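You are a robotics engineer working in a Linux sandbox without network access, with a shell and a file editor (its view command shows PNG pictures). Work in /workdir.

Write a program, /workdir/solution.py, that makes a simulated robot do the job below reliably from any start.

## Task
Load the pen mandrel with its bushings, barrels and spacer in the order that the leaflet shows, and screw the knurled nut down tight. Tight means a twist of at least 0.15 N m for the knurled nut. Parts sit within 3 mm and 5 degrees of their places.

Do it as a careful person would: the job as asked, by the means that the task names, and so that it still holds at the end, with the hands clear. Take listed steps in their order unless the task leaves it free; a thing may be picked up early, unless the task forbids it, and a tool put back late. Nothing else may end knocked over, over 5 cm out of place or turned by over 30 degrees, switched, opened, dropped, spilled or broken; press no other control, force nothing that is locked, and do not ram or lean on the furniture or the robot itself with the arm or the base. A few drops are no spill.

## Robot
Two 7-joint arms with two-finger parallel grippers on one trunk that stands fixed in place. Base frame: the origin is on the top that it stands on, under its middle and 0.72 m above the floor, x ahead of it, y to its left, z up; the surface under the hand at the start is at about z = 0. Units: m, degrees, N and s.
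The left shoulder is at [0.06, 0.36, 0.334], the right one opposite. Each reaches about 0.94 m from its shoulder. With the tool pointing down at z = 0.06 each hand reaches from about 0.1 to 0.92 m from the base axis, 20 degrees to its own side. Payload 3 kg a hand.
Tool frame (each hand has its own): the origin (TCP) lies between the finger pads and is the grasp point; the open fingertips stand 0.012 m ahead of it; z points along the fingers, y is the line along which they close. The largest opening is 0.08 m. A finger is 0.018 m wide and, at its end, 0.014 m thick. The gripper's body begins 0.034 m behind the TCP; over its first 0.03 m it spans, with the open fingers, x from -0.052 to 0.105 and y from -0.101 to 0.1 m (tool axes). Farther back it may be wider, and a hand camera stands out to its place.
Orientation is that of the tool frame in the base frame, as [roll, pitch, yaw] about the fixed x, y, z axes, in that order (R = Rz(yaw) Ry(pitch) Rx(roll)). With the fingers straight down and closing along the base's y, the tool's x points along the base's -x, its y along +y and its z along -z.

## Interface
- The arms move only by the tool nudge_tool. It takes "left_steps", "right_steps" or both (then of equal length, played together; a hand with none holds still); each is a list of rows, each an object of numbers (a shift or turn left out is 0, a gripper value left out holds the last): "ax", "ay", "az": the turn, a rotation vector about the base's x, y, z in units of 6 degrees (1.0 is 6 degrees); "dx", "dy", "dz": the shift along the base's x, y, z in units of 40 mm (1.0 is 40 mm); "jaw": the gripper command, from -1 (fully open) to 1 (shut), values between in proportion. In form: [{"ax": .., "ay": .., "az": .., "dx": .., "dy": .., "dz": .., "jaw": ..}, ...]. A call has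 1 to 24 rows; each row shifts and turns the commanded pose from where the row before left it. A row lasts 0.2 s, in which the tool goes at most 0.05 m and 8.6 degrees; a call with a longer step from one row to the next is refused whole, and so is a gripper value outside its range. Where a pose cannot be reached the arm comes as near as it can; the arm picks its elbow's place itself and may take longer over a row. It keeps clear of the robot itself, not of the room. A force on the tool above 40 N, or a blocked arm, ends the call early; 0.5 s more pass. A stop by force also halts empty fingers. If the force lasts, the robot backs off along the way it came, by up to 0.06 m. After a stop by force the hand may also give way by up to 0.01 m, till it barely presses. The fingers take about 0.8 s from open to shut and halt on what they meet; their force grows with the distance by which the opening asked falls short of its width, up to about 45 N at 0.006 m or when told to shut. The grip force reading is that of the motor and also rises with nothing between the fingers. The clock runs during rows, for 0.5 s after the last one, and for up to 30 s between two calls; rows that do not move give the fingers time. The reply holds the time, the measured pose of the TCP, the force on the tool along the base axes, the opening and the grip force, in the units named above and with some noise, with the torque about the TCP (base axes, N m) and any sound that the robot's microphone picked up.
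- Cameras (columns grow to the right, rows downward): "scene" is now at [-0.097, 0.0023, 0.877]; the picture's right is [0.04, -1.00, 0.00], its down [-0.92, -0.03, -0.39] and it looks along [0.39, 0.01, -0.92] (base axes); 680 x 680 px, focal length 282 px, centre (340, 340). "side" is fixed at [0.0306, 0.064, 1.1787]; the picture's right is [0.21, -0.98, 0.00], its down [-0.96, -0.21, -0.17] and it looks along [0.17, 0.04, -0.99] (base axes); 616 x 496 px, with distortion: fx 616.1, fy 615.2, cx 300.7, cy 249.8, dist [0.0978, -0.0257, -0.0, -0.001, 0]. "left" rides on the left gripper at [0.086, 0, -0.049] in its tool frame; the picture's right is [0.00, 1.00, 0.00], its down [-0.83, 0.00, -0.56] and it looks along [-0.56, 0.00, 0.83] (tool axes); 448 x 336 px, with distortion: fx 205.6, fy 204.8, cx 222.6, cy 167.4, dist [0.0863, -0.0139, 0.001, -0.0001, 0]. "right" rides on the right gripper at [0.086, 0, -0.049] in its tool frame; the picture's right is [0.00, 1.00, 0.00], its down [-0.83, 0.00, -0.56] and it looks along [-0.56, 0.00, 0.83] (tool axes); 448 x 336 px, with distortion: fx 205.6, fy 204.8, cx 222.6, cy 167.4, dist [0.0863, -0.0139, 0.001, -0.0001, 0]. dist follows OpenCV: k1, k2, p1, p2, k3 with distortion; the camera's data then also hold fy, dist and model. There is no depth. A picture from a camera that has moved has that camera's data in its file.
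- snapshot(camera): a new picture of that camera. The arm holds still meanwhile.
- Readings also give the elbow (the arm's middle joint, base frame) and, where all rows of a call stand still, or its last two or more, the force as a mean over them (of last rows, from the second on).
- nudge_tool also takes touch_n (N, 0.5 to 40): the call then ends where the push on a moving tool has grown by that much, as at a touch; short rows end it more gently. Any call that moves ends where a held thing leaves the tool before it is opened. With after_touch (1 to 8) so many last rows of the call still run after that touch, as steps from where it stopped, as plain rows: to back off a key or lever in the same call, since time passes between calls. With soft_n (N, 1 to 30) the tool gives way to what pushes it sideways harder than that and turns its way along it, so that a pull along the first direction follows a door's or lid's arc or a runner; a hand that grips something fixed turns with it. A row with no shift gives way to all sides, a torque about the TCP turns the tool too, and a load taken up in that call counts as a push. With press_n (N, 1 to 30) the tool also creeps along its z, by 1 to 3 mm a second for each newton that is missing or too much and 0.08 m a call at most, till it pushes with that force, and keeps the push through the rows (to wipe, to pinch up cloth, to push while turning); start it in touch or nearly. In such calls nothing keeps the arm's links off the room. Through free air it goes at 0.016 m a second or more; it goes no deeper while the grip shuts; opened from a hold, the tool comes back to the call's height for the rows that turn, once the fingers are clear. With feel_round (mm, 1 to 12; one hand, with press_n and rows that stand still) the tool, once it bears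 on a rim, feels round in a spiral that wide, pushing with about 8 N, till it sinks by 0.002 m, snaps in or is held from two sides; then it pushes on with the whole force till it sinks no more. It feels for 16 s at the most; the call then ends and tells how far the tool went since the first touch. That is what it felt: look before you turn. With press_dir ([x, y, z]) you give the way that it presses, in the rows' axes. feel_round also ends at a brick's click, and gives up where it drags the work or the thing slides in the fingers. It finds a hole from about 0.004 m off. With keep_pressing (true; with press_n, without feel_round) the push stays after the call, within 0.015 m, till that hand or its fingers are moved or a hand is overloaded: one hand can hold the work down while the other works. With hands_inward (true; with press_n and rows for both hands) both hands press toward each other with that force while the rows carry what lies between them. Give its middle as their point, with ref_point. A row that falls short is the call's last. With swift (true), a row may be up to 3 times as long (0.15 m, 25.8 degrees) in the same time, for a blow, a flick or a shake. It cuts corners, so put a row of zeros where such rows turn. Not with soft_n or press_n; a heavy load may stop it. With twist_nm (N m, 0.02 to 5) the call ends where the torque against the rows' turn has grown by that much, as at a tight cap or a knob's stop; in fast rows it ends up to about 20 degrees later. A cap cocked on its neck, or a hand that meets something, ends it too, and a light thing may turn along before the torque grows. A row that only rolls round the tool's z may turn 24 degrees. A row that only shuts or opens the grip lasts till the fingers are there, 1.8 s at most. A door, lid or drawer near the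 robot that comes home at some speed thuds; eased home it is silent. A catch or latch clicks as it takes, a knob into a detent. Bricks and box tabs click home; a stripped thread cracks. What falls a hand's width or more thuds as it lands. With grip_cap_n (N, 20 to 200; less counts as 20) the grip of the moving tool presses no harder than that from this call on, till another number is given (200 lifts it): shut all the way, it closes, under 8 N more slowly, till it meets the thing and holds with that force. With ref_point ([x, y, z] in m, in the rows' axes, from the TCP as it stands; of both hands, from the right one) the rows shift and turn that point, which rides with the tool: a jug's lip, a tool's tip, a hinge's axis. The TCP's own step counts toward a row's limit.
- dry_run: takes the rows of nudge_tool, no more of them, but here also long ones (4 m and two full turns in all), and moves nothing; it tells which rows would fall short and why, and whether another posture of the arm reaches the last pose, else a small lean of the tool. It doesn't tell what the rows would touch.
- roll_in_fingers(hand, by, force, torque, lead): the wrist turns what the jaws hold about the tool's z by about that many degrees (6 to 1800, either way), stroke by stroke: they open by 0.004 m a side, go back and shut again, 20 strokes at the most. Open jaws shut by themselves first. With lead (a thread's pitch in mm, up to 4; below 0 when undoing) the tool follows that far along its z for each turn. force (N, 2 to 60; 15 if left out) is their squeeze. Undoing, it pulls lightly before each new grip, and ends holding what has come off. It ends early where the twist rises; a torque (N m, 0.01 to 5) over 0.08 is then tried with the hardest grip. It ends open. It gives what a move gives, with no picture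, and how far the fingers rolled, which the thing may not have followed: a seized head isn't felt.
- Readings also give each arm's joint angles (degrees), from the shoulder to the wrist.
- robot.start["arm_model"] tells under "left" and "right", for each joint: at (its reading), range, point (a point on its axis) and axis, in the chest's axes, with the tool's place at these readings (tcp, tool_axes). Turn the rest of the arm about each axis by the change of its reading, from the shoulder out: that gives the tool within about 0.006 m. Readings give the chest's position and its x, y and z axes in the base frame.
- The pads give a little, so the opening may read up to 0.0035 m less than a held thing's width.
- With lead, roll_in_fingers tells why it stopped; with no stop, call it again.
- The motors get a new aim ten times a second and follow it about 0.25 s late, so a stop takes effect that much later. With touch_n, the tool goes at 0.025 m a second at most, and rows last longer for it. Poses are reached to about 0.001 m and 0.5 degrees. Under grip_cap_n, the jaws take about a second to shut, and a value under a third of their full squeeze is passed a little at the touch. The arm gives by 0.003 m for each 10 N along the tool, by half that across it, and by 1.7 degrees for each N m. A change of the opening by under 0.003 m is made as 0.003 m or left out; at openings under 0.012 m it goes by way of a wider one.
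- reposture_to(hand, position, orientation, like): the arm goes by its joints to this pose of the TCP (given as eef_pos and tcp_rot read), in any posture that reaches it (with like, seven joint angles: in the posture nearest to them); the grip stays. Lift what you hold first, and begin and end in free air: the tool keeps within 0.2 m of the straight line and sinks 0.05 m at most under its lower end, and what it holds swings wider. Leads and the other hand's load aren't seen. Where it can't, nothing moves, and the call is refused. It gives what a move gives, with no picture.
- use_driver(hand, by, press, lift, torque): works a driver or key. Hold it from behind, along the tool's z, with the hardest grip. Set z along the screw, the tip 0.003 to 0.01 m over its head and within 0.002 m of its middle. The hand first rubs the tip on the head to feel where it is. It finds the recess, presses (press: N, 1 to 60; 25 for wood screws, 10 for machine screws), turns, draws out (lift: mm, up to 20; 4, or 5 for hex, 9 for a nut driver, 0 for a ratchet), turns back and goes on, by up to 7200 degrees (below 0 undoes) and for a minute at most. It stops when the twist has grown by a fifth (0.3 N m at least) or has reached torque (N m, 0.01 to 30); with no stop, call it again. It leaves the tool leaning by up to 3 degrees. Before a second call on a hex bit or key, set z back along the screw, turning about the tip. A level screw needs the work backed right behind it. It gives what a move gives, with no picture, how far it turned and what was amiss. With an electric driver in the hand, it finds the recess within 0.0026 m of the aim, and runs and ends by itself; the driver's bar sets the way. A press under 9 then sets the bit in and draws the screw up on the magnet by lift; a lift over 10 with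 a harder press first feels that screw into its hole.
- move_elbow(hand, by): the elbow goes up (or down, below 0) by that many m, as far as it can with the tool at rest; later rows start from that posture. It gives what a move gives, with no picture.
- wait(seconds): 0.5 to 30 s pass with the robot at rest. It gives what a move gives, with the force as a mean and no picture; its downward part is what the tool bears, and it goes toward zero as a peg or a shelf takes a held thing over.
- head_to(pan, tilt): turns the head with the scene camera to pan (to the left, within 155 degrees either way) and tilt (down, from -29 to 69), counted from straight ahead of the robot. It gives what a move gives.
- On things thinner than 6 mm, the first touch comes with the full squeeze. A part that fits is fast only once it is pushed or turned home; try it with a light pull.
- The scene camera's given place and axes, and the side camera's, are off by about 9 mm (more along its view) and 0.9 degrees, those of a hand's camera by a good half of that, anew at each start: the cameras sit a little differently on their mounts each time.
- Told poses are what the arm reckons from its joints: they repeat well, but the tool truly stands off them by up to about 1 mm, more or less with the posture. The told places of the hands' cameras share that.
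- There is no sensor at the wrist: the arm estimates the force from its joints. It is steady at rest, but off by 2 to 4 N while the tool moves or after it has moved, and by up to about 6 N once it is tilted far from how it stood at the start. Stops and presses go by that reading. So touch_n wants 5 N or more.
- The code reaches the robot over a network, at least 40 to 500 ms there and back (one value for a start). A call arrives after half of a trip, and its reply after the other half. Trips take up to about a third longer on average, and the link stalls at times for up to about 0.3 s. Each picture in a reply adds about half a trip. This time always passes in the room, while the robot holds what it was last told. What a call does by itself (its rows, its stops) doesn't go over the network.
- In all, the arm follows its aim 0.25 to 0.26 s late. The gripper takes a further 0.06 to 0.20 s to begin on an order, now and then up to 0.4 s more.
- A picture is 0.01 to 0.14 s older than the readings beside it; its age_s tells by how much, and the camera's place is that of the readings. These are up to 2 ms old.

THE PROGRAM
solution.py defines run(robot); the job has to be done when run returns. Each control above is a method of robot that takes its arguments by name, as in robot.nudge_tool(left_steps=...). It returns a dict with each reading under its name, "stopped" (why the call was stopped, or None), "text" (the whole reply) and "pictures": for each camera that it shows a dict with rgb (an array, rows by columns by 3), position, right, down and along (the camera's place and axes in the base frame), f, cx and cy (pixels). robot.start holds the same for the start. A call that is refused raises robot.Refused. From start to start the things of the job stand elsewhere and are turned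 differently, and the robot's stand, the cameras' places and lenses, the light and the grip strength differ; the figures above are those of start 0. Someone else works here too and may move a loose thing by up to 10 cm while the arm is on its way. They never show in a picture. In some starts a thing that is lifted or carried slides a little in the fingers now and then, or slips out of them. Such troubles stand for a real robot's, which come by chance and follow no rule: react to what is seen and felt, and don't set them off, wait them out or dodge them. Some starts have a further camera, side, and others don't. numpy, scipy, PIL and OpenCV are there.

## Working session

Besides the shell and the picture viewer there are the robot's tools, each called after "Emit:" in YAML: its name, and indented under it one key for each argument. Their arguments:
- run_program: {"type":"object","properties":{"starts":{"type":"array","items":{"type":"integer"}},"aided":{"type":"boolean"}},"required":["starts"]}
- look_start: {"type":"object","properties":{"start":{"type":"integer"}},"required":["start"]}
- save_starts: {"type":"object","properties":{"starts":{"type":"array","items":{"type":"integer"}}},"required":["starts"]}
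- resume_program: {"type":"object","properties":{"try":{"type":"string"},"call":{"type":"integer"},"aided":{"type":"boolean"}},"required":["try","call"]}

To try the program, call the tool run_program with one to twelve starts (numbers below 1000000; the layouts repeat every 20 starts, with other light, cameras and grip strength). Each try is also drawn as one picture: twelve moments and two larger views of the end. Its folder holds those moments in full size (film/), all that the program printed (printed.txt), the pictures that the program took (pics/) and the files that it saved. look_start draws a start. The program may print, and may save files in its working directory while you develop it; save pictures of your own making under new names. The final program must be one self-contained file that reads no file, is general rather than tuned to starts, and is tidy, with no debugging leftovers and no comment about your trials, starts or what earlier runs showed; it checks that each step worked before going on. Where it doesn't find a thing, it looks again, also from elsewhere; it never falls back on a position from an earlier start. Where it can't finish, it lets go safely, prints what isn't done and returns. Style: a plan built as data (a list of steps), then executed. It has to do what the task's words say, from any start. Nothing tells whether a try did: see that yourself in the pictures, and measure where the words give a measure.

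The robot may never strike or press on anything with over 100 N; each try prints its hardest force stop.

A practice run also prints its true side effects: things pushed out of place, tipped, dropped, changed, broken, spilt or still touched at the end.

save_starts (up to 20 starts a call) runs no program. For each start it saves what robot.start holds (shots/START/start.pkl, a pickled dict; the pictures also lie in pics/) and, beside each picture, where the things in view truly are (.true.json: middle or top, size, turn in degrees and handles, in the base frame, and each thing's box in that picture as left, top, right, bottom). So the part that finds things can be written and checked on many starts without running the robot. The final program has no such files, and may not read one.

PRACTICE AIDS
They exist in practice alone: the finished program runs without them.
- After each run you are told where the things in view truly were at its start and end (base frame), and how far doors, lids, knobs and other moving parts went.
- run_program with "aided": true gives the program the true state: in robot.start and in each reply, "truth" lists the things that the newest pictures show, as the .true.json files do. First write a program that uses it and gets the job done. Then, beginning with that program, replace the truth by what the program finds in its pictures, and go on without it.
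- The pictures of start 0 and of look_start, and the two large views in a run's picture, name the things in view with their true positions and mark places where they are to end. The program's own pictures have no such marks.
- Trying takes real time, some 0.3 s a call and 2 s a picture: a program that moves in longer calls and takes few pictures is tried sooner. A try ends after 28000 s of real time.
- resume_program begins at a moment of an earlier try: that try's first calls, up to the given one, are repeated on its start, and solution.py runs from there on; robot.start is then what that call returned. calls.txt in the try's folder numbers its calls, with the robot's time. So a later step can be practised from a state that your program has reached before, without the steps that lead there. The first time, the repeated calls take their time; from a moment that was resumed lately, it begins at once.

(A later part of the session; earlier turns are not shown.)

Emit:
run_program:
  starts: [236,237,238,239,240,241,242,243]

```text
start 236: the program ran to its end; ended at 918 s after 425 calls; force stops 0; side effects: none; picture: runs/060_start236/film.png
truly, at the start (base frame, m): steel bushing middle [0.285, 0.24, 0.007], turned -28.0 degrees; long walnut barrel middle [0.328, 0.249, 0.027], turned -178.0 degrees; brass bushing middle [0.368, 0.076, 0.006], turned 91.0 degrees; short maple barrel middle [0.183, 0.318, 0.021], turned 178.0 degrees; steel bushing middle [0.326, 0.109, 0.007], turned -138.0 degrees; mandrel spacer middle [0.353, -0.058, 0.006], turned 88.0 degrees; knurled nut middle [0.345, 0.155, 0.007], turned -23.0 degrees; oak turning square middle [0.655, 0.1, 0.62], turned -91.0 degrees; cedar turning square middle [0.655,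 0.01, 0.62], turned -88.0 degrees; cherry turning square middle [0.655, 0.18, 0.62], turned -94.0 degrees; ash turning square middle [0.655, -0.07, 0.62], turned -85.0 degrees; pen mandrel leaflet middle [0.578, 0.154, 0.133], turned -94.0 degrees
truly, at the end (base frame, m): steel bushing middle [0.25, 0.15, 0.161], turned -75.0 degrees; long walnut barrel middle [0.25, 0.15, 0.075], turned -90.0 degrees; brass bushing middle [0.25, 0.15, 0.107], turned 47.0 degrees; short maple barrel middle [0.25, 0.15, 0.133], turned 90.0 degrees; steel bushing middle [0.25, 0.15, 0.041], turned -81.0 degrees; mandrel spacer middle [0.25, 0.15, 0.174], turned 112.0 degrees; knurled nut middle [0.25, 0.15, 0.187], turned 134.0 degrees
Could not start the nut on the thread: the right hand did not get where it was sent: stopped in row 11 (right hand): the held thing left the tool; the commanded pose is now the measured one.
Could not start the nut on the thread: the right hand did not get where it was sent: stopped in row 4 (right hand): the held thing left the tool; the commanded pose is now the measured one.
The nut is down on the spacer and withstands a twist of 0.26 N m.
The mandrel is loaded and the nut is tight.

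start 237: the program ran to its end; ended at 1063 s after 500 calls; force stops 0; side effects: none; picture: runs/060_start237/film.png
truly, at the start (base frame, m): steel bushing middle [0.181, 0.18, 0.007], turned 63.0 degrees; long walnut barrel middle [0.329, 0.189, 0.027], turned 33.0 degrees; brass bushing middle [0.359, 0.32, 0.006], turned 59.0 degrees; short maple barrel middle [0.275, 0.293, 0.021], turned 31.0 degrees; steel bushing middle [0.152, 0.014, 0.007], turned -136.0 degrees; mandrel spacer middle [0.303, -0.036, 0.006], turned -17.0 degrees; knurled nut middle [0.192, -0.098, 0.007], turned 90.0 degrees; cedar turning square middle [0.655, 0.01, 0.62], turned -88.0 degrees; cherry turning square middle [0.655, 0.18, 0.62], turned -94.0 degrees; ash turning square middle [0.655, -0.07, 0.62], turned -85.0 degrees; pen mandrel leaflet middle [0.6, 0.035, 0.133], turned -96.0 degrees
truly, at the end (base frame, m): steel bushing middle [0.25, 0.15, 0.161], turned -52.0 degrees; long walnut barrel middle [0.25, 0.15, 0.075], turned -90.0 degrees; brass bushing middle [0.25, 0.15, 0.107], turned 160.0 degrees; short maple barrel middle [0.25, 0.15, 0.133], turned -90.0 degrees; steel bushing middle [0.25, 0.15, 0.041], turned 111.0 degrees; mandrel spacer middle [0.25, 0.15, 0.174], turned 4.0 degrees; knurled nut middle [0.25, 0.15, 0.187], turned -89.0 degrees
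Could not start the nut on the thread: the right hand did not get where it was sent: it fell short.
The nut is down on the spacer and withstands a twist of 0.17 N m.
The mandrel is loaded and the nut is tight.

start 238: the program ran to its end; ended at 1030 s after 468 calls; force stops 0; side effects: none; picture: runs/060_start238/film.png
truly, at the start (base frame, m): steel bushing middle [0.216, -0.073, 0.007], turned -168.0 degrees; long walnut barrel middle [0.198, 0.026, 0.027], turned 95.0 degrees; brass bushing middle [0.261, 0.236, 0.006], turned -3.0 degrees; short maple barrel middle [0.326, 0.358, 0.021], turned -63.0 degrees; steel bushing middle [0.305, -0.17, 0.007], turned 38.0 degrees; mandrel spacer middle [0.412, 0.157, 0.006], turned -28.0 degrees; knurled nut middle [0.274, -0.085, 0.007], turned 62.0 degrees; cherry turning square middle [0.655, 0.18, 0.62], turned -94.0 degrees; oak turning square middle [0.655, 0.1, 0.62], turned -91.0 degrees; ash turning square middle [0.655, -0.07, 0.62], turned -85.0 degrees; pen mandrel leaflet middle [0.584, 0.04, 0.133], turned -80.0 degrees; cedar turning square middle [0.655, 0.01, 0.62], turned -88.0 degrees
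truly, at the end (base frame, m): steel bushing middle [0.25, 0.15, 0.161], turned -84.0 degrees; long walnut barrel middle [0.25, 0.15, 0.075], turned 180.0 degrees; brass bushing middle [0.25, 0.15, 0.107], turned -4.0 degrees; short maple barrel middle [0.25, 0.15, 0.133], turned -90.0 degrees; steel bushing middle [0.25, 0.15, 0.041], turned 81.0 degrees; mandrel spacer middle [0.25, 0.15, 0.174], turned 1.0 degrees; knurled nut middle [0.25, 0.15, 0.187], turned -99.0 degrees
Could not load the steel bushing: the steel bushing is not as it was last seen.
The nut is down on the spacer and withstands a twist of 0.21 N m.
The mandrel is loaded and the nut is tight.

start 239: the program ran to its end; ended at 925 s after 419 calls; force stops 0; side effects: none; picture: runs/060_start239/film.png
truly, at the start (base frame, m): steel bushing middle [0.233, 0.046, 0.007], turned -92.0 degrees; long walnut barrel middle [0.21, -0.152, 0.027], turned -97.0 degrees; brass bushing middle [0.347, 0.062, 0.006], turned -143.0 degrees; short maple barrel middle [0.148, 0.065, 0.021], turned 5.0 degrees; steel bushing middle [0.18, 0.228, 0.007], turned -47.0 degrees; mandrel spacer middle [0.251, -0.116, 0.006], turned 19.0 degrees; knurled nut middle [0.209, -0.068, 0.007], turned 48.0 degrees; ash turning square middle [0.655, -0.07, 0.62], turned -85.0 degrees; cedar turning square middle [0.655, 0.01, 0.62], turned -88.0 degrees; oak turning square middle [0.655, 0.1, 0.62], turned -91.0 degrees; cherry turning square middle [0.655, 0.18, 0.62], turned -94.0 degrees; pen mandrel leaflet middle [0.584, 0.141, 0.133], turned -92.0 degrees
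truly, at the end (base frame, m): steel bushing middle [0.25, 0.15, 0.041], turned -124.0 degrees; long walnut barrel middle [0.25, 0.15, 0.074], turned -178.0 degrees; brass bushing middle [0.25, 0.15, 0.107], turned -171.0 degrees; short maple barrel middle [0.25, 0.15, 0.133], turned -89.0 degrees; steel bushing middle [0.25, 0.15, 0.161], turned 128.0 degrees; mandrel spacer middle [0.25, 0.15, 0.174], turned -26.0 degrees; knurled nut middle [0.25, 0.15, 0.187], turned -133.0 degrees
The nut is down on the spacer and withstands a twist of 0.22 N m.
The mandrel is loaded and the nut is tight.

start 240: the program ran to its end; ended at 914 s after 426 calls; force stops 0; side effects: none; picture: runs/060_start240/film.png
truly, at the start (base frame, m): steel bushing middle [0.161, 0.152, 0.007], turned -148.0 degrees; long walnut barrel middle [0.128, -0.167, 0.027], turned 45.0 degrees; brass bushing middle [0.317, 0.338, 0.006], turned -6.0 degrees; short maple barrel middle [0.124, 0.26, 0.021], turned -130.0 degrees; steel bushing middle [0.334, 0.101, 0.007], turned -31.0 degrees; mandrel spacer middle [0.325, -0.069, 0.006], turned 131.0 degrees; knurled nut middle [0.174, -0.065, 0.007], turned -161.0 degrees; ash turning square middle [0.655, -0.07, 0.62], turned -85.0 degrees
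truly, at the end (base frame, m): steel bushing middle [0.25, 0.15, 0.161], turned -113.0 degrees; long walnut barrel middle [0.25, 0.15, 0.075], turned 0.0 degrees; brass bushing middle [0.25, 0.15, 0.107], turned 64.0 degrees; short maple barrel middle [0.25, 0.15, 0.133], turned -91.0 degrees; steel bushing middle [0.25, 0.15, 0.041], turned -126.0 degrees; mandrel spacer middle [0.25, 0.15, 0.174], turned 154.0 degrees; knurled nut middle [0.25, 0.15, 0.187], turned -70.0 degrees
The nut is down on the spacer and withstands a twist of 0.19 N m.
The mandrel is loaded and the nut is tight.

start 241: the program ran to its end; ended at 823 s after 400 calls; force stops 0; side effects: none; picture: runs/060_start241/film.png
truly, at the start (base frame, m): steel bushing middle [0.221, 0.095, 0.007], turned 120.0 degrees; long walnut barrel middle [0.252, -0.184, 0.027], turned -16.0 degrees; brass bushing middle [0.207, -0.113, 0.006], turned -118.0 degrees; short maple barrel middle [0.149, 0.195, 0.021], turned 140.0 degrees; steel bushing middle [0.322, -0.18, 0.007], turned -118.0 degrees; mandrel spacer middle [0.144, -0.18, 0.006], turned 37.0 degrees; knurled nut middle [0.305, -0.219, 0.007], turned 180.0 degrees; ash turning square middle [0.605, -0.22, 0.62], turned -85.0 degrees; cedar turning square middle [0.605, -0.14, 0.62], turned -88.0 degrees; cherry turning square middle [0.605, 0.03, 0.62], turned -94.0 degrees; oak turning square middle [0.605, -0.05, 0.62], turned -91.0 degrees; pen mandrel leaflet middle [0.571, -0.113, 0.133], turned -91.0 degrees
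truly, at the end (base frame, m): steel bushing middle [0.2, 0.0, 0.041], turned 83.0 degrees; long walnut barrel middle [0.2, 0.0, 0.074], turned 92.0 degrees; brass bushing middle [0.2, 0.0, 0.107], turned -114.0 degrees; short maple barrel middle [0.2, 0.0, 0.133], turned 91.0 degrees; steel bushing middle [0.2, 0.0, 0.161], turned -127.0 degrees; mandrel spacer middle [0.2, 0.0, 0.174], turned 39.0 degrees; knurled nut middle [0.2, 0.0, 0.187], turned 7.0 degrees; ash turning square middle [0.605, -0.22, 0.62], turned -85.0 degrees
The nut is down on the spacer and withstands a twist of 0.32 N m.
The mandrel is loaded and the nut is tight.

start 242: the program ran to its end; ended at 954 s after 438 calls; force stops 0; side effects: none; picture: runs/060_start242/film.png
truly, at the start (base frame, m): steel bushing middle [0.319, 0.095, 0.007], turned -22.0 degrees; long walnut barrel middle [0.142, -0.105, 0.027], turned -12.0 degrees; brass bushing middle [0.349, 0.156, 0.006], turned -41.0 degrees; short maple barrel middle [0.2, 0.159, 0.021], turned -95.0 degrees; steel bushing middle [0.405, 0.046, 0.007], turned 46.0 degrees; mandrel spacer middle [0.261, -0.019, 0.006], turned 126.0 degrees; knurled nut middle [0.195, 0.065, 0.007], turned -87.0 degrees; cedar turning square middle [0.655, 0.01, 0.62], turned -88.0 degrees; oak turning square middle [0.655, 0.1, 0.62], turned -91.0 degrees; cherry turning square middle [0.655, 0.18, 0.62], turned -94.0 degrees; pen mandrel leaflet middle [0.568, 0.081, 0.133], turned -86.0 degrees
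truly, at the end (base frame, m): steel bushing middle [0.25, 0.15, 0.041], turned 50.0 degrees; long walnut barrel middle [0.25, 0.15, 0.074], turned 2.0 degrees; brass bushing middle [0.25, 0.15, 0.107], turned -70.0 degrees; short maple barrel middle [0.25, 0.15, 0.133], turned -179.0 degrees; steel bushing middle [0.25, 0.15, 0.161], turned 120.0 degrees; mandrel spacer middle [0.25, 0.15, 0.174], turned 143.0 degrees; knurled nut middle [0.25, 0.15, 0.187], turned 73.0 degrees
Could not make room round the rod: the right hand did not get where it was sent: stopped in row 14 (right hand): the held thing left the tool; the commanded pose is now the measured one.
Could not load the steel bushing: the steel bushing is not as it was last seen.
The nut is down on the spacer and withstands a twist of 0.39 N m.
The mandrel is loaded and the nut is tight.

start 243: the program ran to its end; ended at 974 s after 439 calls; force stops 0; side effects: none; picture: runs/060_start243/film.png
truly, at the start (base frame, m): steel bushing middle [0.223, 0.164, 0.007], turned -77.0 degrees; long walnut barrel middle [0.12, -0.224, 0.027], turned 32.0 degrees; brass bushing middle [0.301, 0.042, 0.006], turned 175.0 degrees; short maple barrel middle [0.15, 0.26, 0.021], turned 148.0 degrees; steel bushing middle [0.279, -0.192, 0.007], turned -22.0 degrees; mandrel spacer middle [0.465, -0.129, 0.006], turned -173.0 degrees; knurled nut middle [0.111, -0.066, 0.007], turned -10.0 degrees; ash turning square middle [0.605, -0.22, 0.62], turned -85.0 degrees; cedar turning square middle [0.605, -0.14, 0.62], turned -88.0 degrees; cherry turning square middle [0.605, 0.03, 0.62], turned -94.0 degrees; oak turning square middle [0.605, -0.05, 0.62], turned -91.0 degrees;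 pen mandrel leaflet middle [0.533, 0.129, 0.133], turned -79.0 degrees
truly, at the end (base frame, m): steel bushing middle [0.2, 0.0, 0.161], turned -99.0 degrees; long walnut barrel middle [0.2, 0.0, 0.075], turned 1.0 degrees; brass bushing middle [0.2, 0.0, 0.107], turned 127.0 degrees; short maple barrel middle [0.2, 0.0, 0.133], turned -180.0 degrees; steel bushing middle [0.2, 0.0, 0.041], turned -6.0 degrees; mandrel spacer middle [0.2, 0.0, 0.174], turned -159.0 degrees; knurled nut middle [0.2, 0.0, 0.187], turned 158.0 degrees; ash turning square middle [0.605, -0.22, 0.62], turned -85.0 degrees
The nut is down on the spacer and withstands a twist of 0.16 N m.
The mandrel is loaded and the nut is tight.
```

```bash
cd /workdir; md5sum solution.py dev/solution_059.py runs/060_start243/solution.py; python -m pyflakes solution.py 2>/dev/null; F="runs/059_start*/printed.txt runs/060_start*/printed.txt"; for p in "held thing left" "not as it was last seen" "fell short" "Not done" "nut is tight"; do echo "$p: $(cat $F | grep -c "$p") times in $(grep -l "$p" $F | wc -l) tries"; done; cat $F | grep -o "twist of [0-9.]*" | sort | sed -n '1p;$p'
```

```text
f4967fba18ebad8a121c799fedc430ae  solution.py
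f4967fba18ebad8a121c799fedc430ae  dev/solution_059.py
f4967fba18ebad8a121c799fedc430ae  runs/060_start243/solution.py
held thing left: 11 times in 7 tries
not as it was last seen: 8 times in 8 tries
fell short: 3 times in 2 tries
Not done: 0 times in 0 tries
nut is tight: 20 times in 20 tries
twist of 0.15
twist of 0.39
```

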